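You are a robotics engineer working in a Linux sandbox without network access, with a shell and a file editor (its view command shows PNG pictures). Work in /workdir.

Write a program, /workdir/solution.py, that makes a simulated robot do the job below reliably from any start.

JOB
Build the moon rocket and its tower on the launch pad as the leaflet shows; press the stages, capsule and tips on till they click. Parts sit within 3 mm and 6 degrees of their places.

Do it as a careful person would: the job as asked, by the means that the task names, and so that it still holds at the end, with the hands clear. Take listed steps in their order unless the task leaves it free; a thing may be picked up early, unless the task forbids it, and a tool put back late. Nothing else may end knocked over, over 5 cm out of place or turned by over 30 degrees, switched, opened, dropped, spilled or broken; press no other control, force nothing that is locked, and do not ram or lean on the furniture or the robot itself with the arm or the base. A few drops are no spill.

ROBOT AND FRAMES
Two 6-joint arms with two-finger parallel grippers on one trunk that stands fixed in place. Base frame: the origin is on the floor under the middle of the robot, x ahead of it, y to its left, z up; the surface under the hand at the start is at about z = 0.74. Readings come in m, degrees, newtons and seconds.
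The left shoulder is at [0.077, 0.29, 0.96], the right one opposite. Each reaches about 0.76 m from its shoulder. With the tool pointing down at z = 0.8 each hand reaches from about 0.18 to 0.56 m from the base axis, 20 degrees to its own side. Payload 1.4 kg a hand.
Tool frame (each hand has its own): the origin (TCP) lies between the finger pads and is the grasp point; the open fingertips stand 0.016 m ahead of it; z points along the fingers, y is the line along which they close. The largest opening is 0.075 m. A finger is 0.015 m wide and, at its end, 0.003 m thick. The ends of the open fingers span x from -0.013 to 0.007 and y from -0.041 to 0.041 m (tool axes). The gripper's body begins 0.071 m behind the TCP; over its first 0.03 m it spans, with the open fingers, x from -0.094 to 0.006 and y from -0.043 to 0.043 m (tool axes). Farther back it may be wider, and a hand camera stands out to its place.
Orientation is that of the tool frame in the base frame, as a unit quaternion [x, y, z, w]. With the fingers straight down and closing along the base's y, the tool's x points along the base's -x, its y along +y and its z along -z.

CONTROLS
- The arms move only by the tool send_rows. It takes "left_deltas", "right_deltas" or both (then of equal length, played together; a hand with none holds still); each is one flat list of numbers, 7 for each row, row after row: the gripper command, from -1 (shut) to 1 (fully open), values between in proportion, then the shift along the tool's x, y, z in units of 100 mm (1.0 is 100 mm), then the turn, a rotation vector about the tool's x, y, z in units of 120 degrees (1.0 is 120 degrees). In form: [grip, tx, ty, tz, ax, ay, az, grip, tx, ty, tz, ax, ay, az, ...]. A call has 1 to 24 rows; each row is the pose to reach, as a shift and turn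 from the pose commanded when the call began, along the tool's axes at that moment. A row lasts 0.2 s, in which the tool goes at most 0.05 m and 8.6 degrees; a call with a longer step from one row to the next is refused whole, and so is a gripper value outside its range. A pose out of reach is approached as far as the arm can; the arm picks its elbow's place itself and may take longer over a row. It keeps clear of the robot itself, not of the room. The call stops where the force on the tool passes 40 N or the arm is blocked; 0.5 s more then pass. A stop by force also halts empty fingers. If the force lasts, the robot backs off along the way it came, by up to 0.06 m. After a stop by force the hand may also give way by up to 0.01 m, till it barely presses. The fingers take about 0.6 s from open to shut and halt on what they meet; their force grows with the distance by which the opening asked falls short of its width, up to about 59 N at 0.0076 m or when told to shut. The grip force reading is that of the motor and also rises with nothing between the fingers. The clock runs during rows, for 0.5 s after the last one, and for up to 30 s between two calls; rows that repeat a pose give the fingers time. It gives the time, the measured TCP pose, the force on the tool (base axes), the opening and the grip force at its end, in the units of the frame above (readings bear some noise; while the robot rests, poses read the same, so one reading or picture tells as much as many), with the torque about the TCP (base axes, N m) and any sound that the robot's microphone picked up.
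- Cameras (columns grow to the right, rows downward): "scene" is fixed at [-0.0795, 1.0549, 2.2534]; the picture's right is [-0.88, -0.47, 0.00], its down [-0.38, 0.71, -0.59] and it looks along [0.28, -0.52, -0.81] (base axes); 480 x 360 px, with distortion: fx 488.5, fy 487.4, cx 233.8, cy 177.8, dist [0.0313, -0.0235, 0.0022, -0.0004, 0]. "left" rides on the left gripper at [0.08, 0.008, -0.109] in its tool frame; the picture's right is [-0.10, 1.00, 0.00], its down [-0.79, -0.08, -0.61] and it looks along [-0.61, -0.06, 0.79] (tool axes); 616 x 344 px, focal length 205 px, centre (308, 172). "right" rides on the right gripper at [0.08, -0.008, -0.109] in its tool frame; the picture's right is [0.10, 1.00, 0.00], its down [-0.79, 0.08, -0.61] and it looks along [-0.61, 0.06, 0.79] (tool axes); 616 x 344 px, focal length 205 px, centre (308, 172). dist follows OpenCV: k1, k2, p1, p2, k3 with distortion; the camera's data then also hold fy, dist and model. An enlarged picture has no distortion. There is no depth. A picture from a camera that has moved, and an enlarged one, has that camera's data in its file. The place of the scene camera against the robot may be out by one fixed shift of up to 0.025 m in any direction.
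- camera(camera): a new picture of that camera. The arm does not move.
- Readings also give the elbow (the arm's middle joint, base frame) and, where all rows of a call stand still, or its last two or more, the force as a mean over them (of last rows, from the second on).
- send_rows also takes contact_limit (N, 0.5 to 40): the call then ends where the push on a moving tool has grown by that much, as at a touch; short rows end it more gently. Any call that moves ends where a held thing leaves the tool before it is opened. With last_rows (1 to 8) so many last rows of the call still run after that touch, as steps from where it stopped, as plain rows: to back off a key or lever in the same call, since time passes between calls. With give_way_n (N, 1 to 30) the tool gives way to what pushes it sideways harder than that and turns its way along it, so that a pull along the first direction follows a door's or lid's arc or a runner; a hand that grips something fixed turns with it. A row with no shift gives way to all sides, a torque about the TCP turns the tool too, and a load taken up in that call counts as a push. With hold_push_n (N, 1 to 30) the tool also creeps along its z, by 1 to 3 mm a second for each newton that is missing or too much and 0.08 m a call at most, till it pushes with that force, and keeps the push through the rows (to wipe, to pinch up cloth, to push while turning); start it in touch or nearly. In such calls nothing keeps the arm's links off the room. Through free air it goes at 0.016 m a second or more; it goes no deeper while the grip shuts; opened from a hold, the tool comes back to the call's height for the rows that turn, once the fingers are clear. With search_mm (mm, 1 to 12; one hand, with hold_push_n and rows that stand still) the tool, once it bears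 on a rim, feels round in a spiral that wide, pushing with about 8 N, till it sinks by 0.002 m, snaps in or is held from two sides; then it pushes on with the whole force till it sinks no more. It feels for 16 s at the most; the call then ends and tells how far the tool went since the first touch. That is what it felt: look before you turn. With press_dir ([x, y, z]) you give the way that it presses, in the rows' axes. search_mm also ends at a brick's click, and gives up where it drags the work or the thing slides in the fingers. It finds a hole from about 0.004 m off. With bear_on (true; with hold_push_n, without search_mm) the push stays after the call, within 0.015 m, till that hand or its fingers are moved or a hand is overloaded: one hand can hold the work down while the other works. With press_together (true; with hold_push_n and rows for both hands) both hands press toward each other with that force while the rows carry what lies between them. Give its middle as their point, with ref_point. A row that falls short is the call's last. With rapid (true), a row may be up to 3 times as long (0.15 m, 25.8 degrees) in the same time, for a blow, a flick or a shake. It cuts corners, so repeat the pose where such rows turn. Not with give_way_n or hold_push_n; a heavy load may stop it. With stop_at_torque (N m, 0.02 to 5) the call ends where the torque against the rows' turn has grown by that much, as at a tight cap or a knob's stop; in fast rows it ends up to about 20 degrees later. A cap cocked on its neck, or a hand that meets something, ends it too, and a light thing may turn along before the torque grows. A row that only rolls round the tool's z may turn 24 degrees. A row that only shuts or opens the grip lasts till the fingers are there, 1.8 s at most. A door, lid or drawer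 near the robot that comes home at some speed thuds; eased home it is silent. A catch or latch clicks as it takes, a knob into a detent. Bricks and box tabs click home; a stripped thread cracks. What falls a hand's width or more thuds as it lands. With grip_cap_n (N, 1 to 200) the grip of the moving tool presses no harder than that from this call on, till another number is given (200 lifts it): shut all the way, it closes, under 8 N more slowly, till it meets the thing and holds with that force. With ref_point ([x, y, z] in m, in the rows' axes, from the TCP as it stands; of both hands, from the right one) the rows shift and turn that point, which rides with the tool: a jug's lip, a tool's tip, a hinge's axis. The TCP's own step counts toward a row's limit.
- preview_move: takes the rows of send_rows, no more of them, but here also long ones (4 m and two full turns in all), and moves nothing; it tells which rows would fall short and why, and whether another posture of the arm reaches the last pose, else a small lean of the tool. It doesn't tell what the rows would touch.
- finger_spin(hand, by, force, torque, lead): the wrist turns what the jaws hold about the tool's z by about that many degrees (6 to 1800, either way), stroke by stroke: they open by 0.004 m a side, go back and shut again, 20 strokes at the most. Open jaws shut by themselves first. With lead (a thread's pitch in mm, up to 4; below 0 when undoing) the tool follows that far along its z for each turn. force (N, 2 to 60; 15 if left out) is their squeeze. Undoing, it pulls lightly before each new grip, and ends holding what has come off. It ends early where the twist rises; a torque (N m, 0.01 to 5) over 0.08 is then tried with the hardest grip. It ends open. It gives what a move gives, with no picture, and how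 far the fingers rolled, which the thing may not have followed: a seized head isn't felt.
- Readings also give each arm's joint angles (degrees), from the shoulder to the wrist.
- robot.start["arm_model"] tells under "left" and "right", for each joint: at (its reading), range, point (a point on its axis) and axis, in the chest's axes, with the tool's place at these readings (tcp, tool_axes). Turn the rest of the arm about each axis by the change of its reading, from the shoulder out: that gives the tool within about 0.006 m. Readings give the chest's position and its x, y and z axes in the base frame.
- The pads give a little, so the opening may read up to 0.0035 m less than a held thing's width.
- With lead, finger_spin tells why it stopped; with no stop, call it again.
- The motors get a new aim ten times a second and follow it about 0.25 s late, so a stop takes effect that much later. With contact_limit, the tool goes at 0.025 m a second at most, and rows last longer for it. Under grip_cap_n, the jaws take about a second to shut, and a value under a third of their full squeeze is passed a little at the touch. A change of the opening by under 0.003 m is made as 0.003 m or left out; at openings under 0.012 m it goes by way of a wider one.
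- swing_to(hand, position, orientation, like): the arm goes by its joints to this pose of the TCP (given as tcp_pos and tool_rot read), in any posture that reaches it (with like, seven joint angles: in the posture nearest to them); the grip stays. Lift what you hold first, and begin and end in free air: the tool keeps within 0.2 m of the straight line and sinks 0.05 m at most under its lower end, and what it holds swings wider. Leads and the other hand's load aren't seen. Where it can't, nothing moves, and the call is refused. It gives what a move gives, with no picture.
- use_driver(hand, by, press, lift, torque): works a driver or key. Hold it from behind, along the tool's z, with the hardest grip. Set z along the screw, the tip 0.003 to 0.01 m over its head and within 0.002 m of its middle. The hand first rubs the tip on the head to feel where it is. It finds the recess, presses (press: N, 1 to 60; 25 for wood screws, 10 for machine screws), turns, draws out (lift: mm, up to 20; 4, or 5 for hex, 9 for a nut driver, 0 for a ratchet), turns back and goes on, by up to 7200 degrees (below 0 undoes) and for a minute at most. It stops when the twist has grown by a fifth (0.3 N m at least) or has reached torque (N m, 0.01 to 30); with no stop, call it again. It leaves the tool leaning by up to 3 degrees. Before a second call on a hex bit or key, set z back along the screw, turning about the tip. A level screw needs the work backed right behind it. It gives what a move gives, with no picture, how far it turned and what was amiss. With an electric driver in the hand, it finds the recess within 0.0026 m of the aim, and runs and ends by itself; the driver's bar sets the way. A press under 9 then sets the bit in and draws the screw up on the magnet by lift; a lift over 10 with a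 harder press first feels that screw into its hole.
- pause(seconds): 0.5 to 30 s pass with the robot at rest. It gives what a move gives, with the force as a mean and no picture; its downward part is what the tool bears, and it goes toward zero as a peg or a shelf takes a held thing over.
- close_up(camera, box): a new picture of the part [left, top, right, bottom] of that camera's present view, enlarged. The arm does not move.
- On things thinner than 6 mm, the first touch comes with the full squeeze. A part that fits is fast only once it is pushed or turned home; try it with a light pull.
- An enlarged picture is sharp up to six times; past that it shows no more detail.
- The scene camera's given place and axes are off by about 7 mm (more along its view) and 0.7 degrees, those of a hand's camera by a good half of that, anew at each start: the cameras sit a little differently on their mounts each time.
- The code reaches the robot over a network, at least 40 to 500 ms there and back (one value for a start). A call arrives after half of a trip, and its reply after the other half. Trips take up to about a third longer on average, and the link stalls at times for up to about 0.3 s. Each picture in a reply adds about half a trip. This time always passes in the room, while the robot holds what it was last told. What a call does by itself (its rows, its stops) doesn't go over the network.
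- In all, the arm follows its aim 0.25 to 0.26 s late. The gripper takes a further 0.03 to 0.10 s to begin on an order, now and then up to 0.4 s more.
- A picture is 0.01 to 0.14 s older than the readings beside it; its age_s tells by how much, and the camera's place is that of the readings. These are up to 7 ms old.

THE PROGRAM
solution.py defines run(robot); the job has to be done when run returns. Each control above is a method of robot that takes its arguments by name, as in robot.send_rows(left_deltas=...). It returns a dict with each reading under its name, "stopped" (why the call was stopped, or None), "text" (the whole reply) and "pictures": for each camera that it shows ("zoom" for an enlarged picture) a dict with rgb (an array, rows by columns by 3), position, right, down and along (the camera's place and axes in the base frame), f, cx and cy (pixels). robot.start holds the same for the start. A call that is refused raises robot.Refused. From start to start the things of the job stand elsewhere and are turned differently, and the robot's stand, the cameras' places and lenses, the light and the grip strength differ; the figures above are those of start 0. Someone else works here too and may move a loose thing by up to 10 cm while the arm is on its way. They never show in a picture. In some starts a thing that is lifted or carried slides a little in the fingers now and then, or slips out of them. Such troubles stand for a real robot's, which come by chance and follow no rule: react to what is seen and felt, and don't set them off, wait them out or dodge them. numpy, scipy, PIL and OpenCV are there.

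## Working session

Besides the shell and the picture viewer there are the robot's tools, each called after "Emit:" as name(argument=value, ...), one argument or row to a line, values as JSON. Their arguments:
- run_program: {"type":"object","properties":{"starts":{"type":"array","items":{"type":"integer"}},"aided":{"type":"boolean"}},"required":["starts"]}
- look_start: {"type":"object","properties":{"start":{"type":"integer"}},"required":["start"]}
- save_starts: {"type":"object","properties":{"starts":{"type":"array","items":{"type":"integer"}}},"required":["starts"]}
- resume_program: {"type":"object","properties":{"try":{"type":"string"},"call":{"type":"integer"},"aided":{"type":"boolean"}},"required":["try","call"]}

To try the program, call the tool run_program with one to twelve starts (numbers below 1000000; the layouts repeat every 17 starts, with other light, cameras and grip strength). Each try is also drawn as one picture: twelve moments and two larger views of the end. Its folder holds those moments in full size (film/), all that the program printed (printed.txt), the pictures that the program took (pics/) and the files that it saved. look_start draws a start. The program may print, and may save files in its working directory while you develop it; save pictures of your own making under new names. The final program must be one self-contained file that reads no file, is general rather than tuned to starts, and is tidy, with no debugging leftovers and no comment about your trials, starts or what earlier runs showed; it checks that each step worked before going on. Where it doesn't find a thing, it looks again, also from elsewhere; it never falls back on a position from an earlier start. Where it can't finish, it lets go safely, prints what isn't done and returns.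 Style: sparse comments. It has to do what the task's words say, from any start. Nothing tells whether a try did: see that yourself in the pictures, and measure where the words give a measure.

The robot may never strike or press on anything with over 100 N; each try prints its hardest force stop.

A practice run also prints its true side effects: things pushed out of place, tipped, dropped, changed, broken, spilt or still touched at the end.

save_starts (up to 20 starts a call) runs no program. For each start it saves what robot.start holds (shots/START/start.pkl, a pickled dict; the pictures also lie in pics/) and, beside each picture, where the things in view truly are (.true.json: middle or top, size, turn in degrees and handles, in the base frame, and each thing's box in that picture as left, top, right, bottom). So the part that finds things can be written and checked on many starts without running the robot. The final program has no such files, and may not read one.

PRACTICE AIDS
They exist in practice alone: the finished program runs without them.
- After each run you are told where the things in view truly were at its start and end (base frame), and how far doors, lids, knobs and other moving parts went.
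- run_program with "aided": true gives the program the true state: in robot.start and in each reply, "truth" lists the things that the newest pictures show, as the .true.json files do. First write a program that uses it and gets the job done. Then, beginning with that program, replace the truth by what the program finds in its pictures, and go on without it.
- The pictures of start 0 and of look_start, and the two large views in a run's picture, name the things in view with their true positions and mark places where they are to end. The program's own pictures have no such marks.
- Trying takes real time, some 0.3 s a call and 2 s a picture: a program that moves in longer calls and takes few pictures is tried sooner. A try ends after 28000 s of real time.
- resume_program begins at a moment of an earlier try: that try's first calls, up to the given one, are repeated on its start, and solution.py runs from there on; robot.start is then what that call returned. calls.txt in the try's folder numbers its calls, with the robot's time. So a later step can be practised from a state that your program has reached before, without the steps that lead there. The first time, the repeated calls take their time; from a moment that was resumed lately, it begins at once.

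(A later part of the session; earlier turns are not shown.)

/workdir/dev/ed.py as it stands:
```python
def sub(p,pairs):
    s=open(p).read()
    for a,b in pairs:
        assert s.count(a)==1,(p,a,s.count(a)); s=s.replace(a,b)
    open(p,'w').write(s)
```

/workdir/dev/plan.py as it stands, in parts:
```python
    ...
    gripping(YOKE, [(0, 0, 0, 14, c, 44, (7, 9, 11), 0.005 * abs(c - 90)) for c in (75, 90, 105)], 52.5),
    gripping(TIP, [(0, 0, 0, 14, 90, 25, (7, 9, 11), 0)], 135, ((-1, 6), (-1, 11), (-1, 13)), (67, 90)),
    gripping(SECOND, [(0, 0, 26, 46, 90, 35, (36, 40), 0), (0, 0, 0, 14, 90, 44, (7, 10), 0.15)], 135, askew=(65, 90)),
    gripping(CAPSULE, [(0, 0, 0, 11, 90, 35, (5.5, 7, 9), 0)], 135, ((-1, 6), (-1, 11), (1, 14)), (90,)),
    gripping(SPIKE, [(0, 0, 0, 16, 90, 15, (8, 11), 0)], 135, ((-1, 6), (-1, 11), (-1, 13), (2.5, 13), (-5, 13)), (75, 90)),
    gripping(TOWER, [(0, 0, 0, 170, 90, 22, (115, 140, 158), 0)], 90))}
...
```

```bash
cd /workdir/dev; cat arm.py; cat devrun.py; cat ed.py; cat t25.py
```

```text
from room import *

STIFFNESS = np.array([80.0, 80, 80, 10.5, 10.5, 10.5])
DRAG = rad([[-0.27, -1.0, -0.56, -0.42, -0.38, -0.35], [0.29, 0.72, 0.42, 0.42, 0.4, 0.35]])
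OPEN, SQUEEZE = 0.075, 24
LOG = []
WIDTH, HEIGHT, FOCAL = 616, 344, 205


class Setback(Exception):
    """A move went wrong; it is planned anew."""


class Impasse(Exception):
    """The job cannot be finished."""


class Arm:
    """One arm, driven in joint space; q is where the joints are, aim where they are told to be."""

    def __init__(self, robot, hand):
        self.robot, self.hand = robot, hand
        self.cal, self.eye = Calibration(hand), MOUNT[hand]
        self.q = read_joints(robot.start, hand)
        self.aim, self.play = self.q.copy(), np.zeros(6)
        self.opening, self.width = OPEN, robot.start[hand + '_width']
        self.force, self.clicked, self.stopped = np.zeros(3), False, None
        self.held, self.hold, self.cast, self.bias = None, None, np.zeros(2), np.zeros(6)
        self.at_rest, self.doubt = True, 0.0

    def tool(self, q=None):
        """The true pose of the TCP, now or at the given joint readings."""
        return (self.cal.camera(self.q, self.play) if q is None else self.cal.camera(q)) @ inv(self.eye)

    def joints(self, T):
        """Joint readings that bring the TCP to the true pose T."""
        q = ik(self.hand, inv(self.cal.base()) @ T @ (self.eye @ inv(self.cal.mount())))
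        return q - self.cal.bend(q - self.cal.bend(q))

    def take(self, reply, path=()):
        for q in (*path, read_joints(reply, self.hand)):
            self.play = np.clip(self.play + (q - self.q) / PLAY, -1, 1)
            self.q = q
        self.width = reply[self.hand + '_width']
        self.force = np.array(reply.get(self.hand + '_mean force', reply[self.hand + '_contact_force']))
        self.clicked |= any(sound in str(reply.get('heard')) for sound in ('snap', 'click'))
        if reply['stopped']:
            self.aim, self.doubt = self.q.copy(), 4.0
        if 'crash' in str(reply.get('heard')):
            raise Impasse('something has broken')
        if self.held and (self.width < 0.0015 or 'left the tool' in str(reply['stopped'])):
            thing, self.held = self.held, None
            thing.T, thing.lost = self.tool() @ self.hold, True
            raise Setback('the %s has slipped out of the fingers' % thing.kind.name)

    def send(self, aims, opening=None, **options):
        """One row for each set of joint angles. False if the robot stopped on the way."""
        self.opening = self.opening if opening is None else float(np.clip(opening, 0, OPEN))
        aims = np.clip(aims, Q_MIN, Q_MAX)
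        for chunk in np.array_split(aims, (len(aims) + 23) // 24):
            D = inv(fk(self.hand, self.aim)) @ fk(self.hand, chunk)
            rows = np.c_[np.full(len(D), 2 * self.opening / OPEN - 1), D[:, :3, 3] / 0.1, deg(logr(D[:, :3, :3])) / 120]
            reply = self.robot.send_rows(**{self.hand + '_deltas': rows.ravel().tolist()}, **options)
            far = np.abs(chunk[-1] - self.aim).max() > rad(4) and norm(reply[self.hand + '_contact_force']) < 5
            self.aim, self.at_rest, self.stopped = chunk[-1], False, reply['stopped']
            self.take(reply, chunk[:-1] + read_joints(reply, self.hand) - chunk[-1] if far and not reply['stopped'] else ())
            if self.stopped:
                self.rest()
                return False
        return True

    def follow(self, path, speed=0.04, opening=None, free=True, **options):
        """Along a polyline of joint angles, at so many m a row, easing in and out and allowing for friction."""
        nodes = np.vstack([self.q, path])
        dense = np.vstack([nodes[:1]] + [np.linspace(a, b, 13)[1:] for a, b in zip(nodes, nodes[1:])])
        T = fk(self.hand, dense)
        step = inv(T[:-1]) @ T[1:]
        length = np.maximum(norm(step[:, :3, 3], axis=1), norm(logr(step[:, :3, :3]), axis=1) * 0.04 / rad(7))
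        along = np.r_[0, np.cumsum(length + 1e-9)]
        count = int(np.ceil(along[-1] / speed + 2))
        k = np.arange(count)
        pace = np.minimum(1, np.minimum((k + 0.7) / 2, (count - k - 0.5) / 2.5))
        at = np.cumsum(pace) / pace.sum() * along[-1]
        qs = np.stack([np.interp(at, along, column) for column in dense.T], 1)
        self.bias = self.bias * np.exp(-np.abs(qs[-1] - self.q).max() / rad(25))
        lead, aims = self.aim - self.q, []
        for a, b in zip(np.vstack([self.q, qs]), qs):
            wanted = np.where(b > a, DRAG[1], DRAG[0]) + self.bias
            lead = lead + (wanted - lead) * np.minimum(1, np.abs(b - a) / rad(0.05))
            aims.append(b + lead)
        done = self.send(self.spaced(aims), opening, **options)
        if done and free:
            # A stop leaves the robot's aim unknown; it is learnt from how the next moves end.
            self.doubt /= 1 + self.doubt
            self.aim = self.aim - self.doubt * (qs[-1] - self.q)
            self.bias = np.clip(self.bias + 0.4 * (1 - self.doubt) * (qs[-1] - self.q), -rad(1), rad(1))
        if LOG is not None: LOG.append((self.hand, nodes[0], qs[-1], self.aim, self.q, free, len(aims)))
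        return done

    def spaced(self, aims):
        """The same aims, with rows put in where a step would be too long."""
        out = [self.aim]
        for aim in aims:
            step = gap(fk(self.hand, out[-1]), fk(self.hand, aim))
            n = int(max(norm(step[:3]) / 0.047, norm(step[3:]) / rad(8.1)) + 1)
            out += list(np.linspace(out[-1], aim, n + 1)[1:])
        return np.array(out[1:])

    def line(self, T, speed=0.02, opening=None, free=True):
        A = self.tool()
        step = gap(A, T)
        count = int(norm(step[:3]) / 0.015) + 1
        path = self.joints(np.array([moved(A, step * k / count) for k in range(1, count + 1)]))
        path = path[~np.isnan(path).any(1)]
        return len(path) > 0 and self.follow(path + self.slack(path[-1]), speed, opening, free)

    def reach(self, T, speed):
        """A straight move that has to arrive."""
        for _ in range(2):
            if not self.line(T, speed):
                break
            if norm(gap(self.tool(), T)[:3]) < 0.007:
                return
        raise Setback('the %s hand did not get there' % self.hand)

    def settle(self, T, within, tries=3):
        """Each short move ends a little off anew, the more so as the arm is stretched."""
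        for k in range(tries):
            if norm(gap(self.tool(), T) * np.repeat([1, 0.04], 3)) > within * 1.3 ** k * np.interp(self.q[2], rad([36, 45, 65]), (3.5, 1.6, 1)):
                self.line(T, 0.006)

    def push(self, T, forces, point=None, opening=None):
        """Aims so far beyond the pose that the point, or else what is held, presses with each of the forces in turn."""
        q = self.joints(T)
        if np.isnan(q).any():
            raise Setback('the %s hand cannot press there' % self.hand)
        J = jacobian(self.hand, q, (T @ self.hold)[:3, 3] if point is None else point)
        down = np.linalg.solve(J, -np.eye(6)[2])
        lead = DRAG.mean(0) + np.clip(down / 0.5, -1, 1) * np.diff(DRAG, axis=0) / 2
        return self.send(self.spaced(q + np.array(forces) @ J[:3] / STIFFNESS + lead + self.bias), opening)

    def slack(self, q):
        """What a joint has to go beyond q for its link to get there."""
        return -self.cal.p[24:30] * np.sign(q - self.q - self.cal.p[24:30] * self.play)

    def grip(self, opening, rows=2):
        return self.send([self.aim] * rows, opening, grip_cap_n=SQUEEZE)

    def rest(self):
        for _ in range(0 if self.at_rest else 5):
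            before = self.q
            self.take(self.robot.pause(seconds=0.5))
            if np.abs(self.q - before).max() < rad(0.15):
                break
        self.at_rest = True

    def picture(self, centre=(WIDTH / 2, HEIGHT / 2), zoom=1.0):
        self.rest()
        if zoom < 1.05:
            picture = self.robot.camera(camera=self.hand)['pictures'][self.hand]
        else:
            half = np.array([WIDTH, HEIGHT]) / zoom / 2
            centre = np.clip(centre, half, (WIDTH, HEIGHT) - half)
            picture = self.robot.close_up(camera=self.hand, box=[*(centre - half).tolist(), *(centre + half).tolist()])['pictures']['zoom']
        view = View(picture, self.cal.camera(self.q, self.play), self.cast)
        view.near = [(gripper_shape(self.width), view.T @ inv(self.eye), -0.0015)]
        return view

    def pixels(self, P, C=None):
        P = apply(inv(self.cal.camera(self.q, self.play) if C is None else C), P)
        return P[..., :2] / np.maximum(P[..., 2:], 0.01) * FOCAL + (WIDTH / 2, HEIGHT / 2)

    def look(self, P, margin=8, most=6.0):
        """The most enlarged picture that holds the points."""
        uv = np.clip(self.pixels(P), 0, (WIDTH, HEIGHT))
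        low, high = uv.min(0) - margin, uv.max(0) + margin
        return self.picture((low + high) / 2, min(most, *((WIDTH, HEIGHT) / (high - low))))

    def tiles(self):
        return [self.picture((u, v), 2.2) for v in (78, 200) for u in (173, 443)]

    def recalibrate(self, views):
        """Sharpens the calibration by the mat's grid, where these fresh pictures show it."""
        found = grid_pose(views, views[0].T)
        if found and norm(gap(views[0].T, found[0])[3:]) < rad(1.5):
            self.cal.seen.append((self.q, self.play, *found))
            self.cal.fit()
        return [v.posed(self.cal.camera(self.q, self.play)) for v in views]

    def calibrate(self, stops):
        """First calibration from the pictures of several stops. Returns those pictures, placed by the grid."""
        grids = [None] * len(stops)
        for k in [*range(len(stops))] * 2:
            q, play, views = stops[k]
            found = None if grids[k] else grid_pose(views, self.cal.camera(q, play))
            if found and (found[1] > 0.02 or self.cal.seen):
                grids[k] = found
                self.cal.seen.append((q, play, *found))
                self.cal.fit(True)
        out = []
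        for (q, play, views), found in zip(stops, grids):
            C = self.cal.camera(q, play)
            error = gap(C, found[0] if found else C)
            out += [v.posed(moved(C, np.r_[wrap(error[:2], 0.01), error[2:]])) for v in views]
        fingers, bare = gripper_shape(self.width), [v.posed(np.eye(4)) for v in out[:12]]
        for v in bare:
            v.near = []
        steps = sorted(apply(inv(self.eye), lattice((-0.01, -0.008), (0.011, 0.009), 0.004).reshape(-1, 3)) - inv(self.eye)[:3, 3], key=norm)
        self.eye = inv(fit_round(fingers, inv(self.eye), 0.68, steps, bare, (0.004,) * 3 + (0.012,) * 3, 0.005).T)
        self.cast = colour_cast(out)
        for v in out:
            v.cast, v.near = self.cast, [(fingers, v.T @ inv(self.eye), -0.0015)]
        return out

    def shift_frame(self, step):
        self.cal.seen = [(q, play, shift(*step) @ C, *rest) for q, play, C, *rest in self.cal.seen]
        self.cal.p[:2] += step
        self.cal.mean[:2] += step
"""Development wrapper: tracing, overlays and checkpoints round the real program."""
import os,sys,json,pickle,time,traceback,io
os.environ['OMP_NUM_THREADS']=os.environ['OPENBLAS_NUM_THREADS']='1'
import job as J, arm as A, tools, cv2, numpy as np
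from job import *
cv2.setNumThreads(1)
np.set_printoptions(precision=1,suppress=True,linewidth=200)
class Spy:
    def __init__(s,robot): s.robot=robot; s.start=robot.start; s.n=0; s.truth={}; s.Refused=robot.Refused; s.t=0
    def __getattr__(s,name):
        f=getattr(s.robot,name)
        def call(**k):
            s.n+=1; r=f(**k); s.last=r; s.t=r.get('time',s.t)
            if r.get('truth'): s.truth=r['truth']; watch(r['truth'])
            if name in('send_rows','pause'):
                t=[l for l in r['text'].split('\n') if not l.startswith(('left_','right_','time','chest','left ','right ','stops so far'))]
                if r['stopped'] or t: log('   !!',r['stopped'],t)
            return r
        return call
OUT=None; SPY=None; CFG={}; SEEN={}; TOLD={}
def watch(truth):
    th=truth if isinstance(truth,list) else truth.get('things',[])
    for t in th:
        if 'centre' in t: SEEN[t['name']]=t
    pad=[t for n,t in SEEN.items() if 'pad' in n]
    for t in th if pad else ():
        if 'centre' not in t: continue
        p=pad[0]; n=t['name']
        if t is p: v=np.r_[np.array(t['centre'])*1000,t['yaw'],t['tilt']]
        else: v=np.r_[turn(2,rad(-p['yaw']))[:3,:3]@(np.array(t['centre'])-p['centre'])*1000,wrap(t['yaw']-p['yaw'],360),t['tilt']]
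        flat=any(k in n for k in('fin','tail','pad','tower','yoke','pair'))
        if (t is p or np.abs(v[:2]).max()<100 and v[2]<300) and (n not in TOLD or (np.abs(v-TOLD[n])*(1,1,1,0.7*flat,0.7)).max()>1.9):
            TOLD[n]=v; log('   true',n,v)
def log(*a):
    print('%4d'%SPY.n,*a,file=OUT,flush=True)
def mm(v): return np.r_[v[:3]*1000,deg(v[3:])] if len(v)==6 else np.asarray(v)*1000
KINDS={k.name:k for k in KIT}; SHAPES={id(k.shape):k.name for k in KIT}
class P(pickle.Pickler):
    def persistent_id(s,o):
        if isinstance(o,Kind): return ('k',o.name)
        if isinstance(o,Step): return ('s',STEPS.index(o))
        if isinstance(o,Spy): return ('r',0)
class U(pickle.Unpickler):
    def persistent_load(s,p): return {'k':lambda:KINDS[p[1]],'s':lambda:STEPS[p[1]],'r':lambda:SPY}[p[0]]()
def wrapm(cls,name,before=None,after=None):
    f=getattr(cls,name)
    def g(*a,**k):
        if before: before(*a,**k)
        r=f(*a,**k)
        if after: after(r,*a,**k)
        return r
    setattr(cls,name,g)
def truth_of(name,near):
    from t4 import NAME
    th=SPY.truth if isinstance(SPY.truth,list) else SPY.truth.get('things',[])
    c=[t for t in th if t['name'] in NAME and NAME[t['name']].name==name]
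    if not c: return ''
    t=min(c,key=lambda t:norm(near-t['centre'])); return 'true %s y%s t%s'%(mm(np.array(t['centre'])-near),t['yaw'],t['tilt'])
def install():
    os.makedirs('ov',exist_ok=True); os.makedirs('ck',exist_ok=True)
    def fitted(r,shape,T,views,*a,depth=2,**k):
        who=sys._getframe(depth).f_code.co_name; name=SHAPES.get(id(shape),'group')
        log('  fit',who,name,'sc %.2f n %d'%(r.score,r.count),'d',mm(gap(T@shift(*shape.middle),r.T@shift(*shape.middle))),'sd',mm(np.sqrt(np.diag(r.cov)))[:3],truth_of(name,apply(r.T,shape.middle)))
        oth=a[2] if len(a)>2 else k.get('others',())
        cv2.imwrite('ov/%04d_%s_%s.jpg'%(SPY.n,who,name.replace(' ','')),tools.draw(views[-1],[(shape,r.T)],1,0.8,oth),[1,80])
        if CFG.get('keep'):
            vs=[v.posed(v.T) for v in views]
            for v in vs: v.cache={}
            with open('ov/%04d_%s_%s.pkl'%(SPY.n,who,name.replace(' ','')),'wb') as f: P(f).dump((shape,T,vs,a,k))
    wrapm(J,'fit_pose',after=fitted); wrapm(J,'fit_round',after=lambda r,shape,T,enough,steps,*a:fitted(r,shape,T,*a,depth=3)); wrapm(A,'fit_round',after=lambda r,*a:log('EYE %.2f'%r.score))
    def ck(job,*a,**k):
        with open('ck/%d.pkl'%SPY.n,'wb') as f: P(f).dump(job)
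    def planned(m,pl,T,*a,**k):
        tilt=lambda T:deg(np.arccos(-T[2,2]))*(1 if T[2,0]>0 else -1)
        log('PLAN t%.0f cpu%.0f'%(SPY.t,time.process_time()),pl.kind.name,mm(T[:3,3]),m and '%s cost %.1f w%.0f tilt %.0f->%.0f %s H%s'%(m.arm.hand,m.cost,m.width*1000,tilt(m.start@m.H),tilt((m.start if m.end is None else m.end)@m.H),'visit' if m.end is None else 'seat' if m.rest is None else 'rest %s %.0f'%(mm(m.rest[:3,3]),deg(np.arccos(m.rest[2,2]))),mm(m.H[:3,3])))
    wrapm(Job,'put_by',lambda job,thing,*a:log('PUTBY',thing.kind.name,len(a)))
    wrapm(Job,'advance',ck); wrapm(Planner,'plan',after=planned); wrapm(Planner,'visit',after=planned)
    for n in ('seat','set_down','seek','press_home'): wrapm(Job,n,lambda job,*a,n=n,**k:log(n))
    def at(tag):
        def f(r,arm,T,*a,**k): log('  '+tag,'err',mm(gap(T,arm.tool())),'F',arm.force,'w %.1f'%(arm.width*1000),*([np.array(a[0])[-1]] if tag=='push' else []))
        return f
    for n in ('line','settle','push'): wrapm(Arm,n,after=at(n))
    wrapm(Arm,'grip',after=lambda r,arm,*a,**k:log('  grip %.1f -> %.1f'%(arm.opening*1000,arm.width*1000),'f',SPY.last[arm.hand+'_gripper_force']))
    wrapm(Job,'go',after=lambda r,job,arm,*a,**k:log('  go',arm.hand,deg(arm.q).round()))
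    wrapm(Arm,'recalibrate',after=lambda r,arm,vs:log('  cal n%d'%len(arm.cal.seen),mm(gap(vs[0].T,r[0].T))))
    wrapm(Job,'lower',after=lambda r,job,arm,aim,step:log('LOWER',step.kind.name,r,mm(gap(aim,arm.tool()@arm.hold))))
    wrapm(Job,'search',after=lambda r,job,*a:log('SEARCH',[(t.kind.name,mm(t.T[:3,3]).round(),round(deg(np.arccos(t.T[2,2].clip(-1,1))))) for t in r] if len(r)<5 else len(r),'lost',[t.kind.name for t in job.things if t.lost]))
    wrapm(Job,'confirm',after=lambda r,job,arm,thing,step:log('DONE',step.kind.name,job.clicked()))
    wrapm(Setback,'__init__',lambda s,*a:log('SETBACK',*a))
def run(robot,main):
    global OUT,SPY
    OUT=open('trace.txt','w'); SPY=Spy(robot)
    if os.path.exists('/workdir/dev/cfg.json'): CFG.update(json.load(open('/workdir/dev/cfg.json')))
    install(); job=None
    if robot.start.get('time',1)>0.01:
        job=U(open(CFG['resume'],'rb')).load(); SPY.n=int(os.path.basename(CFG['resume'])[:-4])
    try: main(SPY,job,CFG)
    except Exception:
        traceback.print_exc(file=OUT); print(traceback.format_exc()[-400:])
    pickle.dump(A.LOG,open('log.pkl','wb'))
    log('END t%.0f cpu%.0f'%(SPY.t,time.process_time()))
def sub(p,pairs):
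    s=open(p).read()
    for a,b in pairs:
        assert s.count(a)==1,(p,a,s.count(a)); s=s.replace(a,b)
    open(p,'w').write(s)
import os; os.environ['OMP_NUM_THREADS']=os.environ['OPENBLAS_NUM_THREADS']='1'
import sys,pickle,time
from job import *
np.set_printoptions(precision=0,suppress=True,linewidth=200)
K={k.name:k for k in KIT}
def fake(s):
    f,R0,cals,eyes=pickle.load(open(f'/tmp/fd{s}.pkl','rb')); R=Room(R0.low); R.leaflet=[(LEAFLET,T) for _,T in R0.leaflet]; R.fixtures+=R0.fixtures[2:]
    job=Job.__new__(Job); job.room=R; job.arms=[]; job.things=[]; job.last=None
    for h in BASE:
        a=Arm.__new__(Arm); a.hand=h; a.cal=cals[h]; a.eye=eyes[h]; a.q=PARK[h]; a.play=np.zeros(6); a.opening=a.width=0.05; a.held=None; job.arms.append(a)
    for n,T in f:
        t=Thing(K[n],K[n].resting(T,R)); t.lost=False; job.things.append(t)
        if K[n] in STANDS: R.fixtures.append((STANDS[K[n]],t.T))
        if K[n] is PAD: job.pad=t
    return job
tilt=lambda T:deg(np.arccos(-T[2,2]))*(1 if T[2,0]>0 else -1)
def chain(job,verbose=False):
    out=[]
    for step in STEPS:
        txt=step.kind.name.split()[-1 if step.kind in(TIP,TOWER) else 0]+':'; worst=0
        for hop in range(9):
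            t,m=next((o for o in job.options(step,[]) if o[1]),(None,None))
            if m is None: txt+='FAIL'; worst=99; t=job.loose([step.kind])[0]; break
            if t is not job.last: txt+=' %s%s'%('' if t.kind is step.kind else '<'+t.kind.name+'>',t.T[:2,3]*1000); worst+=10*(t.kind is not step.kind)
            job.last=t
            a=m.arm; T0,T1=m.start@m.H,m.end@m.H; worst=max(worst,m.cost)
            a.held=None; a.opening=a.width=m.width+0.01; ok=job.space(a).route(a,a.joints(T0@shift(z=-BACK))) is not None
            a.q=a.joints(shift(z=LIFT+0.01)@T0@shift(z=-.025)); a.held=t; a.hold=inv(m.H); a.opening=a.width=m.width
            ok2=not np.isnan(a.q).any() and job.space(a,t).route(a,a.joints(shift(z=step.rise)@T1 if m.rest is None else shift(z=LIFT+0.01)@T1@shift(z=-.025))) is not None; a.q=PARK[a.hand]; a.held=None
            worst+=10*(not ok or not ok2)
            txt+=' %s%.1f(%d,%d|e%.0f,%.0f)%s%s%s'%(a.hand[0].upper(),m.cost,tilt(T0),tilt(T1),deg(a.joints(T0)[2]),deg(a.joints(T1)[2]),'' if ok else '!in','' if ok2 else '!out','' if m.rest is None else 'u' if m.rest[2,2]>.99 else 'l')
            if m.rest is None: break
            t.T=m.rest
        t.T,t.step=job.pad.T@step.seat,step
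        if step.clicks:
            m=job.planner(t,LEDGES).visit(t.T,step)
            txt+=' V'+('%s%.1f(%d,e%.0f)'%(m.arm.hand[0],m.cost,tilt(m.start@m.H),deg(m.arm.joints(m.start@m.H)[2])) if m else 'FAIL')
            if not m or m.cost>3: worst=99
        if worst>5.5 or verbose: out.append(txt)
    return out
if __name__=='__main__':
    for s in map(int,sys.argv[1:]):
        t0=time.time(); job=fake(s); print(s,'pad',job.pad.T[:2,3]*1000,'mat',job.room.low*1000,*chain(job),'%.0fs'%(time.time()-t0),sep='\n   ' if 0 else ' | ',flush=True)
```

```bash
cd /workdir/dev; cat parts.py room.py find.py
```

```text
from shapes import *
from functools import lru_cache, reduce
from itertools import product

UPWARD, DOWNWARD, OUTWARD = (0, 1), (0, -1), (1, 0)
PINS = [(x, y) for x in (-36, 36) for y in (-17, 17)]
SOCKET = (78, 50)


def square(x, y, half):
    return [(x - half, y - half), (x + half, y - half), (x + half, y + half), (x - half, y + half)]


def peg(radius, foot, top, chamfer):
    return [(radius, foot), (radius, top - chamfer), (radius - chamfer, top)]


def pad_shape():
    s = Shape().box(-99.4, 99.4, -74.7, 74.7, -15.4, 0).box(-11, 11, -5.1, 5.1, 0, 10.5).circle(28.1, 0, UPWARD)
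    for at in PINS:
        s.lathe([(4, 0), (4, 11.4)], at)
    for y in (-66, 66):
        s.line((-99, y, 0), (99, y, 0), EZ)
    return s.prism(square(*SOCKET, 15.85), 2, 0, 13.6).loop(square(*SOCKET, 11.4), 13.6)


def tail_shape():
    def whole(P):
        return (np.abs(P[:, 0]) > 2.3) | (P[:, 2] < 18)
    s = Shape().lathe([(22, 0), (22, 48)], keep=whole).circle(22, 8, OUTWARD).circle(19.9, 48, UPWARD, keep=whole)
    for y in (-1, 1):
        for x in (-2.25, 2.25):
            s.line((x, y * 21.9, 18), (x, y * 21.9, 48), y * EY).line((x, y * 21.9, 48), (x, y * 19, 48), EZ, step=0.6)
        s.line((-2.25, y * 21.9, 18), (2.25, y * 21.9, 18), y * EY, step=1)
    return s


def fin_shape():
    s = Shape().prism([(-13.1, 0), (26, 0), (26, 22.7), (-1.6, 55), (-13.1, 55)], 0, -2, 2)
    s.lathe([(4, 18), (4, 35)], (0, -22), keep=lambda P: P[:, 1] < -18.6).box(-2, 2, -19, -13, 18, 35, False)
    for x in (-1, 1):
        for z, n in ((18, -EZ), (35, EZ)):
            s.line((2 * x, -18.5, z), (2 * x, -13.1, z), x * EX, n, step=1)
    return s


def booster_shape():
    s = Shape()
    for y in (-17, 17):
        s.lathe([(11, 0), (7.5, 12), (12.5, 12), (12.5, 122), *peg(6, 122, 137, 1.5)], (0, y))
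    return s.box(-2.5, 2.5, -5, 5, 30, 40, False).box(-2.5, 2.5, -5, 5, 92, 102, False)


def first_shape():
    s = Shape().lathe([(17.2, 0), (18.8, 1.6), (18.8, 10), (22, 10), (22, 84), *peg(12, 84, 110, 2)])
    return s.circle(22, 30.5, OUTWARD).circle(22, 37, OUTWARD)


def yoke_shape():
    s = Shape().lathe([(22, 0), (22, 14)]).hole(13.8, 14)
    for at in PINS:
        s.lathe([(12.5, 0), (12.5, 4)], at).hole(7.7, 4, at)
        s.solid([(*p, z) for k in (0.5, 0.72) for p in square(*k * np.array(at), 2.5) for z in (0, 4)])
    return s


def tip_shape():
    return Shape().lathe([(12.5, 0), (12.5, 13), (10.7, 21.2), (7, 29), (1.2, 35)]).circle(7.2, 0, DOWNWARD)


def second_shape():
    s = Shape().lathe([(22, 0), (22, 14), (17.5, 26), (17.5, 46), *peg(8, 46, 55, 1)])
    return s.circle(17.5, 34, OUTWARD).circle(17.5, 38, OUTWARD).circle(13.2, 0, DOWNWARD)


def capsule_shape():
    return Shape().lathe([(17.5, 0), (17.5, 11), (7.5, 27), *peg(3.5, 27, 34, 1)])


def spike_shape():
    return Shape().lathe([(7.5, 0), (7.5, 16), (4, 21), (1, 31)], smooth=30).circle(4.5, 0, DOWNWARD)


def tower_shape():
    return Shape().box(-11, 11, -11, 11, 0, 170)


FIN_STAND = Shape().box(-8.7, -2.9, -7.8, 26, 0, 10.2).box(2.9, 8.7, -7.8, 26, 0, 10.2).done()
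MAT_PEGS = reduce(lambda s, at: s.lathe([(4, 0), (4, 9)], at), product((177, 212), (580, 670)), Shape()).done()
TOWER_STAND = Shape().box(-16, 16, -16, 16, 0, 13.5).done()

FINGER_OUTER = [(5.4, 2.9, 16), (6, 7.7, -12.5), (5.9, 25.5, -55)]
FINGER_INNER = [(5.4, 1.2, 16), (-7.6, 1.2, 20.3), (-24.1, 1.2, 0), (-36.7, 1.5, -20), (-59.2, 4.2, -35)]


@lru_cache(8)
def gripper_shape(width):
    """The fingers as their own camera sees them, and the body behind them."""
    s = Shape().box(-95, 9, -width / MM / 2 - 30, width / MM / 2 + 30, -110, -60, False)
    for side in (-1, 1):
        outer, inner = ((np.array(line) + (0, width / MM / 2, 0)) * (1, side, 1) for line in (FINGER_OUTER, FINGER_INNER))
        for line in (outer, inner):
            for a, b in zip(line, line[1:]):
                s.line(a, b, EX, step=1.5 if a[2] > -5 else 3)
        face = np.c_[np.full(3, 6), np.full(3, side * width / MM / 2), outer[:, 2]]
        s.solid([*outer[:2], *face[:2], *inner[:3], (-30, side * width / MM / 2, -12)])
        s.solid([*outer[1:], *face[1:], *inner[2:], (-90, side * width / MM / 2, -62), outer[2] - (0, 0, 12)])
    return s.done()
from parts import *

MAT_SIZE = np.array([0.32, 0.8])
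MAT = Shape().box(0, 320, 0, 800, -8, 0).done()
CARD = Shape().box(0, 1, -210, 210, 0, 297).done()
LEAFLET = Shape().prism([(0, -6), (272, 138), (272, 156), (0, 260)], 1, -214, 214, False).done()
WALL = Shape().box(0, 1200, -100, 0, -100, 800, False).done()
NONE, GROUND, GREY, DARK, RED, GOLD = range(6)


def lattice(low, high, step, z=0.0):
    x, y = np.meshgrid(np.arange(low[0], high[0], step), np.arange(low[1], high[1], step), indexing='ij')
    return np.stack([x, y, np.full(x.shape, z)], -1)


def clear_of_fingers(view):
    image = np.ones((view.h, view.w), np.uint8)
    for shape, T, _ in view.near:
        view.paint(image, shape, T, 0, max(3, int(view.f / 100)))
    return image


def cloth_mask(view, rim=0):
    red, blue = np.moveaxis(chroma(view.rgb) - view.cast, -1, 0)
    mask = cv2.morphologyEx(np.uint8((blue - red > 0.55) & (blue > 0.15)), cv2.MORPH_OPEN, np.ones((7, 7)))
    if mask.any():
        cv2.fillConvexPoly(mask, cv2.convexHull(cv2.findNonZero(cv2.dilate(mask, np.ones((2 * rim + 1,) * 2)))), 1)
    return mask


def mat_corner(views):
    """The mat's near right corner, to the nearest grid line."""
    P = lattice((0.1, -0.6), (0.9, 0.8), 0.005, MAT_Z)
    votes = sum(v.sample((2 * green_mask(v.rgb) - 1) * clear_of_fingers(v), P) for v in views)
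    total = cv2.integral(np.tanh(votes / 2))
    i, j = np.rint(MAT_SIZE / 0.005).astype(int)
    boxes = total[i:, j:] - total[:-i, j:] - total[i:, :-j] + total[:-i, :-j]
    corner = P[np.unravel_index(np.argmax(boxes), boxes.shape)]
    fit = fit_pose(MAT, shift(*corner), views, (0.01, 0.01) + (1e-5,) * 4, 0.012)
    return np.round(fit.T[:2, 3], 2)


class Room:
    """The mat, the table under it and the leaflet behind it."""

    def __init__(self, corner):
        self.low, self.high = corner, corner + MAT_SIZE
        self.table = corner - (0.06, 0.29), self.high + (0.3, 0.2)
        self.leaflet = []
        self.fixtures = [(MAT_PEGS, shift(*corner, MAT_Z)), (WALL, shift(0, corner[1] - 0.325, TABLE_Z))]

    def inset(self, P, box=None):
        low, high = box or (self.low, self.high)
        return np.minimum(*(np.minimum(P[..., k] - low[k], high[k] - P[..., k]) for k in (0, 1)))

    def floor(self, P, margin=0.0):
        return np.where(self.inset(P) > -margin, MAT_Z, TABLE_Z)

    def labels(self, view, known=()):
        """For each pixel: bare ground, the colour of what hides it, or nothing to go by."""
        small = view.on_plane(np.moveaxis(np.mgrid[1.5:view.h:4, 1.5:view.w:4][::-1], 0, -1), MAT_Z)
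        mat, table = (cv2.resize(self.inset(small, box).clip(-1, 1), (view.w, view.h)) for box in (None, self.table))
        free = clear_of_fingers(view) * (table > 0)
        for shape, T in (*self.leaflet, *known):
            view.paint(free, shape, T, 0, 2)
        light = cv2.GaussianBlur(view.rgb, (0, 0), 1.2).max(2)
        red, blue = np.moveaxis(chroma(view.rgb) - view.cast * (light[..., None] < 245), -1, 0)
        free[cloth_mask(view, 7) > 0] = 0
        green = (red < -0.19) & (mat > -0.006)
        wood = blue[(free > 0) & (mat < -0.01)]
        pale = min(np.percentile(wood, 60), -0.2) if len(wood) > 2000 else -0.36
        wood = (blue < np.where(light < 245, 0.6 * pale - 0.025, -0.1)) & (red > -0.06) & (mat < 0.006)
        levels = [np.percentile(light[m], 60) if m.sum() > 1000 else usual for m, usual in ((green & (free > 0), 110), (wood & (free > 0), 190))]
        dark = light < np.where(mat > 0, 0.5 * levels[0], 0.42 * levels[1])
        out = np.select([(red > 0.5) & (light > 35), (blue < -0.68) & (light > 35), dark, green | wood], [RED, GOLD, DARK, GROUND], GREY)
        return (out * free).astype(np.uint8)

    def find_leaflet(self, views):
        """It stands where no picture shows the table; it leans back from the front edge of that patch."""
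        P = lattice((self.high[0] - 0.03, self.low[1] - 0.15), self.high + (0.22, 0), 0.004, TABLE_Z)
        seen = np.array([v.sample(self.labels(v), P) for v in views])
        covered = (seen > GROUND).sum(0) > 3 * (seen == GROUND).sum(0)
        covered = cv2.morphologyEx(covered.astype(np.uint8), cv2.MORPH_CLOSE, np.ones((3, 3)))
        count, parts, stats, _ = cv2.connectedComponentsWithStats(cv2.morphologyEx(covered, cv2.MORPH_OPEN, np.ones((5, 25))))
        if count < 2:
            return
        patch = parts == 1 + np.argmax(stats[1:, cv2.CC_STAT_AREA])
        columns = np.nonzero(patch.any(0))[0]
        x, y = P[patch.argmax(0)[columns], columns, :2].T
        slope, base = theilslopes(x, y, method='joint')[:2]
        y = y[np.abs(x - base - slope * y) < 0.012]
        middle = (y.min() + y.max()) / 2
        lean = shift(z=0.007) @ turn(1, rad(29))
        T = shift(base + slope * middle - 0.009, middle, TABLE_Z) @ turn(2, -np.arctan(slope)) @ lean
        self.leaflet = [(LEAFLET, fit_pose(CARD, T, views, (0.006, 0.02, 1e-5, 1e-5, 1e-5, 0.03), 0.02).T @ inv(lean))]

    def find_cloth(self, views):
        P = lattice((self.low[0], self.high[1]), self.high + 0.3, 0.01, TABLE_Z + 0.015)
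        seen = np.array([v.sample((1 + cloth_mask(v)) * clear_of_fingers(v), P) for v in views])
        patch = P[(seen == 2).sum(0) > 0.4 * (seen > 0).sum(0) + 0.5, :2] / MM
        if len(patch) > 20:
            pile = Shape().solid([(*p + rim, z) for p in patch for rim in square(0, 0, 10) for z in (0, 40)])
            self.fixtures.append((pile.done(), shift(z=TABLE_Z)))


def colour_cast(views):
    """How far the camera shows the mat off its usual colour."""
    return np.median(np.vstack([chroma(v.rgb)[green_mask(v.rgb)][::20] for v in views]), 0) - (-0.31, -0.16)
from room import *

LEVELS = np.array([3, 12, 24, 42, 75, 115]) * MM
CELL = 0.003
AGREES = {GREY: np.float32([0, -0.8, 1, 0.7, 0.2, 0.2]), DARK: np.float32([0, -0.7, 0.8, 1, 0.2, 0.2]),
          RED: np.float32([0, -1, 0.2, 0.2, 1, 0.3]), GOLD: np.float32([0, -1, 0.1, 0.1, 0.1, 1])}


class Kind:
    """A sort of part. fold: how many turns about its axis look alike (0: all); tilts: how it can rest."""

    def __init__(self, name, shape, colour, fold, tilts):
        self.name, self.shape, self.colour, self.fold = name, shape.done(), colour, fold
        shape.colour, self.need = colour, 0.28 + 0.3 * np.exp(-shape.radius / 0.03)
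        self.rests = []
        for tilt in tilts:
            T = turn(1, rad(tilt)) @ shift(*-shape.middle)
            self.rests.append(shift(z=-apply(T, shape.points)[:, 2].min()) @ T)
        P = lattice((-shape.radius - 0.01,) * 2, (shape.radius + 0.01,) * 2, 0.002)
        P = np.concatenate([P.reshape(-1, 3) + EZ * z for z in LEVELS])
        rng = np.random.default_rng(0)
        self.patterns = []
        for rest in self.rests:
            d = shape.distance(apply(inv(rest), P))
            column = d.reshape(len(LEVELS), -1)
            above = np.minimum.accumulate(column[::-1])[::-1].ravel()
            self.patterns.append([rng.permutation(P[m])[:70] for m in (d < -0.0005, (above > 0.003) & (d < 0.007))])
        P = rng.uniform(shape.low, shape.high, (4000, 3))
        self.core = P[shape.distance(P) < -0.001][:200]
        P, skin = np.vstack([shape.points, shape.edges[:, :3], self.core]), []
        apart = norm(P - shape.middle, axis=1)
        for _ in range(70):
            skin.append(P[np.argmax(apart)])
            apart = np.minimum(apart, norm(P - skin[-1], axis=1))
        self.skin = np.array(skin)

    def resting(self, T, room):
        """The pose, laid flat on the floor unless the part is near the mat's edge."""
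        middle = apply(T, self.shape.middle)
        inset = room.inset(apply(T, self.shape.points))
        rest = min(self.rests, key=lambda rest: abs(np.arccos(rest[2, 2]) - np.arccos(T[2, 2].clip(-1, 1))))
        raised = apply(T, self.shape.points)[:, 2].min() > MAT_Z + 0.008
        if raised or inset.min() < 0 < inset.max() or abs(np.arccos(rest[2, 2]) - np.arccos(T[2, 2].clip(-1, 1))) > rad(7):
            return shift(z=max(0, np.max(room.floor(apply(T, self.skin), -0.003) - apply(T, self.skin)[:, 2]))) @ T
        along = T[:2, 0 if rest[2, 2] > 0.99 else 2]
        flat = shift(*middle[:2], room.floor(middle)) @ turn(2, np.arctan2(along[1], along[0])) @ rest
        return flat if rest[2, 2] > 0.99 or not self.fold or abs(T[2, 1]) < 0.12 else T

    def yaws(self, rest):
        upright = rest[2, 2] > 0.99
        span = 2 * np.pi / (self.fold if upright and self.fold else 1)
        step = min(0.35, 0.007 / self.shape.radius)
        return np.zeros(1) if upright and not self.fold else np.linspace(0, span, int(span / step) + 1, endpoint=False)


PAD = Kind('launch pad', pad_shape(), GREY, 1, [0])
TOWER = Kind('launch tower', tower_shape(), RED, 4, [0, 90])
BOOSTER = Kind('booster pair', booster_shape(), GREY, 2, [0, 90])
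FIRST = Kind('first stage', first_shape(), GREY, 0, [0, 90])
YOKE = Kind('yoke', yoke_shape(), GREY, 2, [0])
SECOND = Kind('second stage', second_shape(), GREY, 0, [0, 98, 112])
TAIL = Kind('tail unit', tail_shape(), DARK, 2, [0, 90])
FIN = Kind('fin', fin_shape(), RED, 1, [0])
CAPSULE = Kind('capsule', capsule_shape(), GOLD, 0, [0, 122])
TIP = Kind('booster tip', tip_shape(), RED, 0, [0, 101])
SPIKE = Kind('spike', spike_shape(), DARK, 0, [0, 90])
STANDS = {FIN: FIN_STAND, TOWER: TOWER_STAND}
KIT = [PAD, TOWER, BOOSTER, BOOSTER, FIRST, YOKE, SECOND, TAIL, FIN, FIN, CAPSULE, TIP, TIP, TIP, TIP, SPIKE]


def views_of(P, views, count=4):
    """The pictures that show most of the points largest, from so many camera places."""
    ranked = []
    for v in views:
        seen = v.sample(np.ones((v.h, v.w), bool), P)
        for shape, T, _ in v.near if seen.any() else ():
            seen &= ~shape.hides(apply(inv(T), P), apply(inv(T), v.T[:3, 3]))
        ranked.append((seen.mean() * v.f / norm(P.mean(0) - v.T[:3, 3]), seen, v))
    ranked.sort(key=lambda r: -r[0])
    shown, out = {}, []
    for size, seen, v in ranked:
        place = tuple(np.round(v.T[:3, 3], 3))
        if size > 0.2 * ranked[0][0] and (seen & ~shown.get(place, np.False_)).mean() > 0.2 and (place in shown or len(shown) < count):
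            shown[place] = seen | shown.get(place, False)
            out.append(v)
    return out


class EdgeMap:
    """Edge strength by direction round a point, at about a millimetre a pixel."""

    def __init__(self, view, point, radius):
        self.view, self.centre, self.half = view, view.project(point), int(radius / MM * 1.2) + 4
        self.zoom = view.f * MM / max(0.03, (point - view.T[:3, 3]) @ view.T[:3, 2])
        M = np.c_[np.eye(2) * self.zoom, self.centre - self.half * self.zoom]
        image = cv2.warpAffine(view.blurred(max(1, 1.2 * self.zoom)), M, (2 * self.half + 1,) * 2,
                               flags=cv2.INTER_LINEAR | cv2.WARP_INVERSE_MAP, borderMode=cv2.BORDER_REPLICATE)
        grad = np.stack(np.gradient(np.log(image + 18), axis=(0, 1))[::-1], -1)
        grad = grad * 2 - 1.2 * grad.mean(2, keepdims=True)
        z = ((grad[..., 0] + 1j * grad[..., 1]) ** 2).mean(2)
        power = np.abs(z) / (np.abs(z) + 0.05 ** 2)
        self.maps = []
        for k in range(8):
            m = cv2.dilate(np.float32(power * np.maximum(0, np.cos(np.angle(z) - k * np.pi / 4)) ** 2), np.ones((2, 2)))
            self.maps.append(cv2.GaussianBlur(m, (0, 0), 0.8) - 0.6 * cv2.blur(m, (15, 15)))
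        self.maps = np.array(self.maps)

    def match(self, shape, T, steps, others):
        """Summed edge strength under the outline for each shift of the pose, and the number of points."""
        P, D = visible_outline(shape, T, self.view, others, 50)
        W, middle = apply(T, P), apply(T, shape.middle)
        uv = self.view.project(W)
        along = self.view.project(W + 1e-4 * D @ T[:3, :3].T) - uv
        k = np.rint(np.arctan2(along[:, 0], -along[:, 1]) / (np.pi / 8)).astype(int) % 8
        at = (uv - self.centre + (self.view.project(middle + steps) - self.view.project(middle))[:, None]) / self.zoom
        u, v = np.moveaxis(np.rint(at + self.half).astype(int).clip(0, 2 * self.half), -1, 0)
        return self.maps[k, v, u].sum(1), len(P)


def slide(shape, poses, views, steps, others=()):
    """Each pose at the shift that lays it best on the edges, best first."""
    middles = np.array([apply(T, shape.middle) for T in poses])
    radius = shape.radius + norm(steps, axis=1).max() + norm(middles - middles.mean(0), axis=1).max()
    maps, out = [EdgeMap(v, middles.mean(0), radius) for v in views], []
    for T in poses:
        sums, counts = zip(*[m.match(shape, T, steps, others) for m in maps])
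        score = sum(sums) / (sum(counts) + 20)
        out.append((score.max(), shift(*steps[np.argmax(score)]) @ T))
    return [T for _, T in sorted(out, key=lambda o: -o[0])]


def overlap(kind, T, others):
    return max([(shape.distance(apply(inv(To) @ T, kind.core)) < -0.001).mean() for shape, To in others] + [0])


class Search:
    """Finds parts in a patch of the table: colours voted into cells propose poses, and edges settle them."""

    def __init__(self, room, views, low, high, known=(), level=None):
        self.room, self.views, self.known, self.level = room, views, list(known), level
        self.ground = lattice(np.maximum(low, room.table[0]), np.minimum(high, room.high + (0.13, 0.2)), CELL)
        self.ground[..., 2] = level or room.floor(self.ground)

    def screens(self):
        return [(shape, T, -0.0012) for shape, T in self.known]

    def label(self, view):
        """Up on the pad or the rocket, their own grey counts as the ground."""
        if not self.level:
            return self.room.labels(view, self.known)
        labels = self.room.labels(view, [(shape, T) for shape, T in self.known if shape.colour != GREY])
        light, grey = view.blurred(2).max(2), labels == GREY
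        usual = view.sample(light * grey, self.ground)
        labels[grey & (np.abs(light / np.median(np.r_[usual[usual > 0], 150]) - 1) < 0.15)] = GROUND
        return labels

    def vote(self):
        self.labels = {id(v): self.label(v) for v in self.views}
        self.votes = np.zeros((6, len(LEVELS)) + self.ground.shape[:2], np.float32)
        cells = np.ones(self.ground.shape[:2], bool)
        for level, z in enumerate(LEVELS):
            seen = np.array([v.sample(self.labels[id(v)], self.ground[cells] + EZ * z) for v in self.views])
            self.votes[:, level, cells] = [(seen == label).sum(0) for label in range(6)]
            if level == 0:
                cells = cv2.dilate(np.uint8(self.votes[2:, 0].sum(0) > self.votes[GROUND, 0]), np.ones((9, 9))) > 0
                self.votes[GROUND, 1:, ~cells] = 1

    def proposals(self, kind, count):
        seen, ground = self.votes[1:].sum(0), self.votes[GROUND] + 0.3 * self.votes[DARK]
        inside = (np.tensordot(AGREES[kind.colour], self.votes, 1) + 0.1) / (seen + 0.6)
        outside = (np.minimum(seen, 1.5 * ground) + 0.3) / (seen + 0.6)
        likely = cv2.dilate(np.uint8(inside[:2].max(0) > 0.35), np.ones((11, 11) if kind.shape.holes else (3, 3))) > 0
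        for shape, T in self.known:
            near = likely & (norm(self.ground - apply(T, shape.middle), axis=-1) < shape.radius + 0.02)
            likely[near] = shape.distance(apply(inv(T), self.ground[near] + EZ * 0.01)) > 0.004
        rim = int(kind.shape.radius / CELL) + 6
        maps = [np.pad(m, ((0, 0), (rim, rim), (rim, rim)), constant_values=c) for m, c in ((inside, 0), (outside, 0.6))]
        i, j = np.nonzero(likely)
        flat, found = np.ravel_multi_index((0 * i, i + rim, j + rim), maps[0].shape), []
        for rest, pattern in zip(kind.rests, kind.patterns):
            for yaw in kind.yaws(rest):
                cells, score = np.arange(len(flat)), 0
                for values, P, weight in zip(maps, pattern, (1, 0.8)):
                    u, v = np.rint(apply(turn(2, yaw), P)[:, :2] / CELL).astype(int).T
                    steps = (np.searchsorted(LEVELS, P[:, 2]) * values.shape[1] + u) * values.shape[2] + v
                    mean = values.ravel()[flat[cells, None] + steps].mean(1)
                    cells, score = cells[mean > 0.1], (score + weight * mean)[mean > 0.1]
                found += [(score[k], self.ground[i[cells[k]], j[cells[k]]], yaw, rest) for k in np.argsort(-score)[:150]]
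        found.sort(key=lambda f: -f[0])
        places, alive, spots = np.array([f[1] for f in found]), np.ones(len(found), bool), []
        while alive.any() and len(spots) < count:
            apart = norm(places - places[np.argmax(alive)], axis=1)
            poses = {}
            for _, at, yaw, rest in (found[k] for k in np.nonzero(apart < 0.008 + 0.3 * kind.shape.radius)[0]):
                poses.setdefault((id(rest), yaw), (at, yaw, rest))
            alive &= apart > 0.01 + 0.3 * kind.shape.radius
            spots.append([shift(*at) @ turn(2, yaw) @ rest for k, (at, yaw, rest) in enumerate(poses.values()) if k < 20 or yaw == 0])
        return spots

    def judge(self, kind, T, views):
        fit = fit_pose(kind.shape, T, views, (0.004, 0.004, 0.003, 0.12, 0.12, 0.2), 0.005, self.screens(), 200)
        seen = np.concatenate([v.sample(self.labels[id(v)], apply(fit.T, kind.core)) for v in views])
        colour = AGREES[kind.colour][seen].clip(0).sum() / max((seen != NONE).sum(), 30)
        middle, lowest = apply(fit.T, kind.shape.middle), apply(fit.T, kind.shape.points)[:, 2].min()
        sound = (self.level or TABLE_Z) - 0.005 < lowest < (self.level or self.room.floor(middle, 0.03)) + 0.006
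        sound &= overlap(kind, fit.T, self.known) < 0.1
        fit.margin = fit.score * min(1, colour / 0.55) * min(1, fit.count / 60) * sound - kind.need
        return fit

    def astride(self, kind, T):
        """The pose on the other level and tipped over the mat's edge, where that is near."""
        middle = apply(T, kind.shape.middle)
        if abs(self.room.inset(middle)) > 0.8 * kind.shape.radius or kind is PAD or self.level:
            return []
        out = unit([self.room.inset(middle - 1e-4 * e) - self.room.inset(middle) for e in np.eye(3)])
        foot = np.r_[middle[:2], self.room.floor(middle)]
        tipped = [pose(rotv(np.cross(EZ, out) * k * 0.004 / kind.shape.radius), (*foot[:2], TABLE_Z + 0.005)) for k in (1.5, 3)]
        return [P @ shift(*-foot) @ T for P in (*tipped, shift(*foot[:2], MAT_Z + TABLE_Z - foot[2]))]

    def settle(self, kind, poses):
        views = views_of(apply(poses[0], kind.core[:60]), self.views)
        if not views:
            return None
        steps = lattice((-0.009,) * 2, (0.01,) * 2, 0.0015).reshape(-1, 3)
        poses = slide(kind.shape, poses, views, steps, self.screens())
        poses = poses[:3] + list({round(T[2, 2], 2): T for T in poses[:2:-1]}.values())
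        poses = slide(kind.shape, poses + [P for T in poses for P in self.astride(kind, T)], views, steps, self.screens())
        best = max((self.judge(kind, T, views) for T in poses[:3]), key=lambda f: f.margin)
        return max(best, self.judge(kind, best.T, views), key=lambda f: f.margin)

    def find(self, kinds):
        """Poses for as many of the kinds as can be found; the surest are taken first."""
        missing, found = list(kinds), []
        for sure, enough, count in ((0.2, 0.2, 2), (0.2, 0.15, 5), (0.15, 0, 10)):
            if missing:
                self.vote()
            for kind in dict.fromkeys(missing):
                fits = []
                for poses in self.proposals(kind, count + 2 * (missing.count(kind) - 1)):
                    if kind in missing and overlap(kind, poses[0], self.known) < 0.3:
                        fits += filter(None, [self.settle(kind, poses)])
                        self.accept(kind, fits, sure, missing, found)
                self.accept(kind, fits, enough, missing, found)
        return found

    def accept(self, kind, fits, margin, missing, found):
        for fit in sorted(fits, key=lambda f: -f.margin):
            if kind in missing and fit.margin > margin and overlap(kind, fit.T, self.known) < 0.1:
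                missing.remove(kind)
                found.append((kind, fit))
                self.known.append((kind.shape, fit.T))
```

```bash
cd /workdir/dev; python3 - <<'E'
from ed import sub
sub('plan.py',[("(7, 9, 11), 0)], 135, ((-1, 6), (-1, 11), (-1, 13)), (67, 90))","(7, 9, 11), 0)], 157.5, ((-1, 6), (-1, 11), (-1, 13)), (67, 90))"),
("(7, 10), 0.15)], 135,","(7, 10), 0.15)], 157.5,"),("(5.5, 7, 9), 0)], 135,","(5.5, 7, 9), 0)], 157.5,"),("(8, 11), 0)], 135,","(8, 11), 0)], 157.5,")])
E
(python3 t25.py 0 2 4 6 8 10 12 14 16 > /tmp/a.txt &  python3 t25.py 1 3 5 7 9 11 13 15 > /tmp/b.txt; wait); sleep 45; cat /tmp/a.txt /tmp/b.txt
```

```text
Still running in the background as job /tmp/bash_jobs.1000/7ef91a0ae536 (pid 10065).
```

```bash
cat /tmp/a.txt /tmp/b.txt | cut -c1-900
```

```text
0 | pad | [573. 174.] | mat | [ 350. -290.] | tip: [645.  -8.] L7.4(-43,-41|e46,101)l R4.5(-48,38|e105,96)u L2.1(-22,-22|e69,69) Vl1.4(-15,e75) | 65s
2 | pad | [470. 100.] | mat | [ 300. -300.] | 52s
4 | pad | [404.  12.] | mat | [ 300. -410.] | 57s
6 | pad | [473. 132.] | mat | [ 250. -250.] | tip: <second stage>[ 303. -101.] L3.3(-45,45|e114,126)u <capsule>[241. -58.] L5.9(-41,-42|e119,90)u [214. -90.] L5.3(26,-53|e62,104)u L2.2(-22,-22|e75,75) Vl1.4(-14,e74) | 68s
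8 | pad | [482.  76.] | mat | [ 300. -350.] | 52s
10 | pad | [404. 108.] | mat | [ 300. -300.] | 71s
12 | pad | [490. 190.] | mat | [ 350. -200.] | tip: [642. -38.] R7.7(-46,-16|e74,78)l L3.6(-48,52|e90,99) Vl1.3(-7,e89) | tip: [ 612. -152.] R6.1(-26,-26|e50,105)l R4.4(40,-53|e89,88)u L2.1(-22,-22|e100,74) Vl1.4(-14,e76) | 61s
14 | pad | [420. 200.] | mat | [ 250. -200.] | tip: [535. 108.] L5.6(-10,-10|e55,58)l L3.7(-48,52|e117,120) Vl1.2(-7,e104) | tip: [652. -21.] R8.4(-48,-22|e54,82)l L3.8(-48,52|e117,111) Vl1.2(-7,e100) | spike: [551.   9.] R7.0(-51,-37|e50,113)l L3.3(-14,75|e76,121) | 67s
16 | pad | [545.  84.] | mat | [ 350. -350.] | tip: [ 421. -186.] R6.4(-3,-4|e100,106)l R5.1(40,-53|e85,108)u L2.8(-29,-29|e105,51) Vl1.9(-22,e52) | 74s
1 | pad | [420. 150.] | mat | [ 250. -250.] | tip: [544. 130.] L6.9(-5,-5|e55,68)l L3.9(-41,59|e114,108) Vl1.2(-7,e102) | tip: [518.  19.] L6.7(18,18|e41,101)l L3.9(-41,59|e81,121) Vl1.2(-7,e93) | 67s
3 | pad | [475.  71.] | mat | [ 300. -300.] | tip: [ 454. -116.] R6.5(-18,-11|e105,82)l R4.8(33,-53|e72,109)u L2.4(-29,-29|e82,69) Vl1.6(-14,e59) | 61s
5 | pad | [514. 142.] | mat | [ 300. -240.] | tip: [ 595. -221.] R5.5(-50,38|e102,98)u L2.3(-22,-22|e98,60) Vl1.6(15,e63) | 59s
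7 | pad | [473. 181.] | mat | [ 350. -270.] | tip: [ 639. -256.] R5.5(29,-53|e50,114)u L2.0(-15,-15|e102,75) Vl1.3(-7,e79) | 56s
9 | pad | [508. 178.] | mat | [ 300. -230.] | tip: [417. -52.] L6.0(-18,-19|e67,92)l R4.6(33,-53|e92,109)u L2.2(-22,-22|e89,65) Vl1.5(-14,e69) | 66s
11 | pad | [486. 153.] | mat | [ 300. -300.] | tip: [ 438. -289.] R5.8(-5,-4|e96,107)l R4.5(33,-67|e90,73) Vl1.4(-14,e78) | 61s
13 | pad | [465. 194.] | mat | [ 400. -260.] | tip: [ 400. -181.] R5.8(-16,11|e119,75)l R4.4(33,-53|e75,92)u L2.0(-15,-15|e72,70) Vl1.4(8,e73) | tip: [ 714. -164.] R7.8(-46,-16|e54,69)l L3.5(-56,45|e89,103) Vl1.3(-8,e95) | spike: [ 698. -113.] R6.1(-52,-7|e61,69)l L2.9(-52,38|e85,88) | 58s
15 | pad | [392.  22.] | mat | [ 300. -350.] | booster: [573. 483.] L7.0(-7,-7|e57,89)l R3.7(-30,59|e63,111)u R1.1(-22,-22|e107,77) | 64s
```

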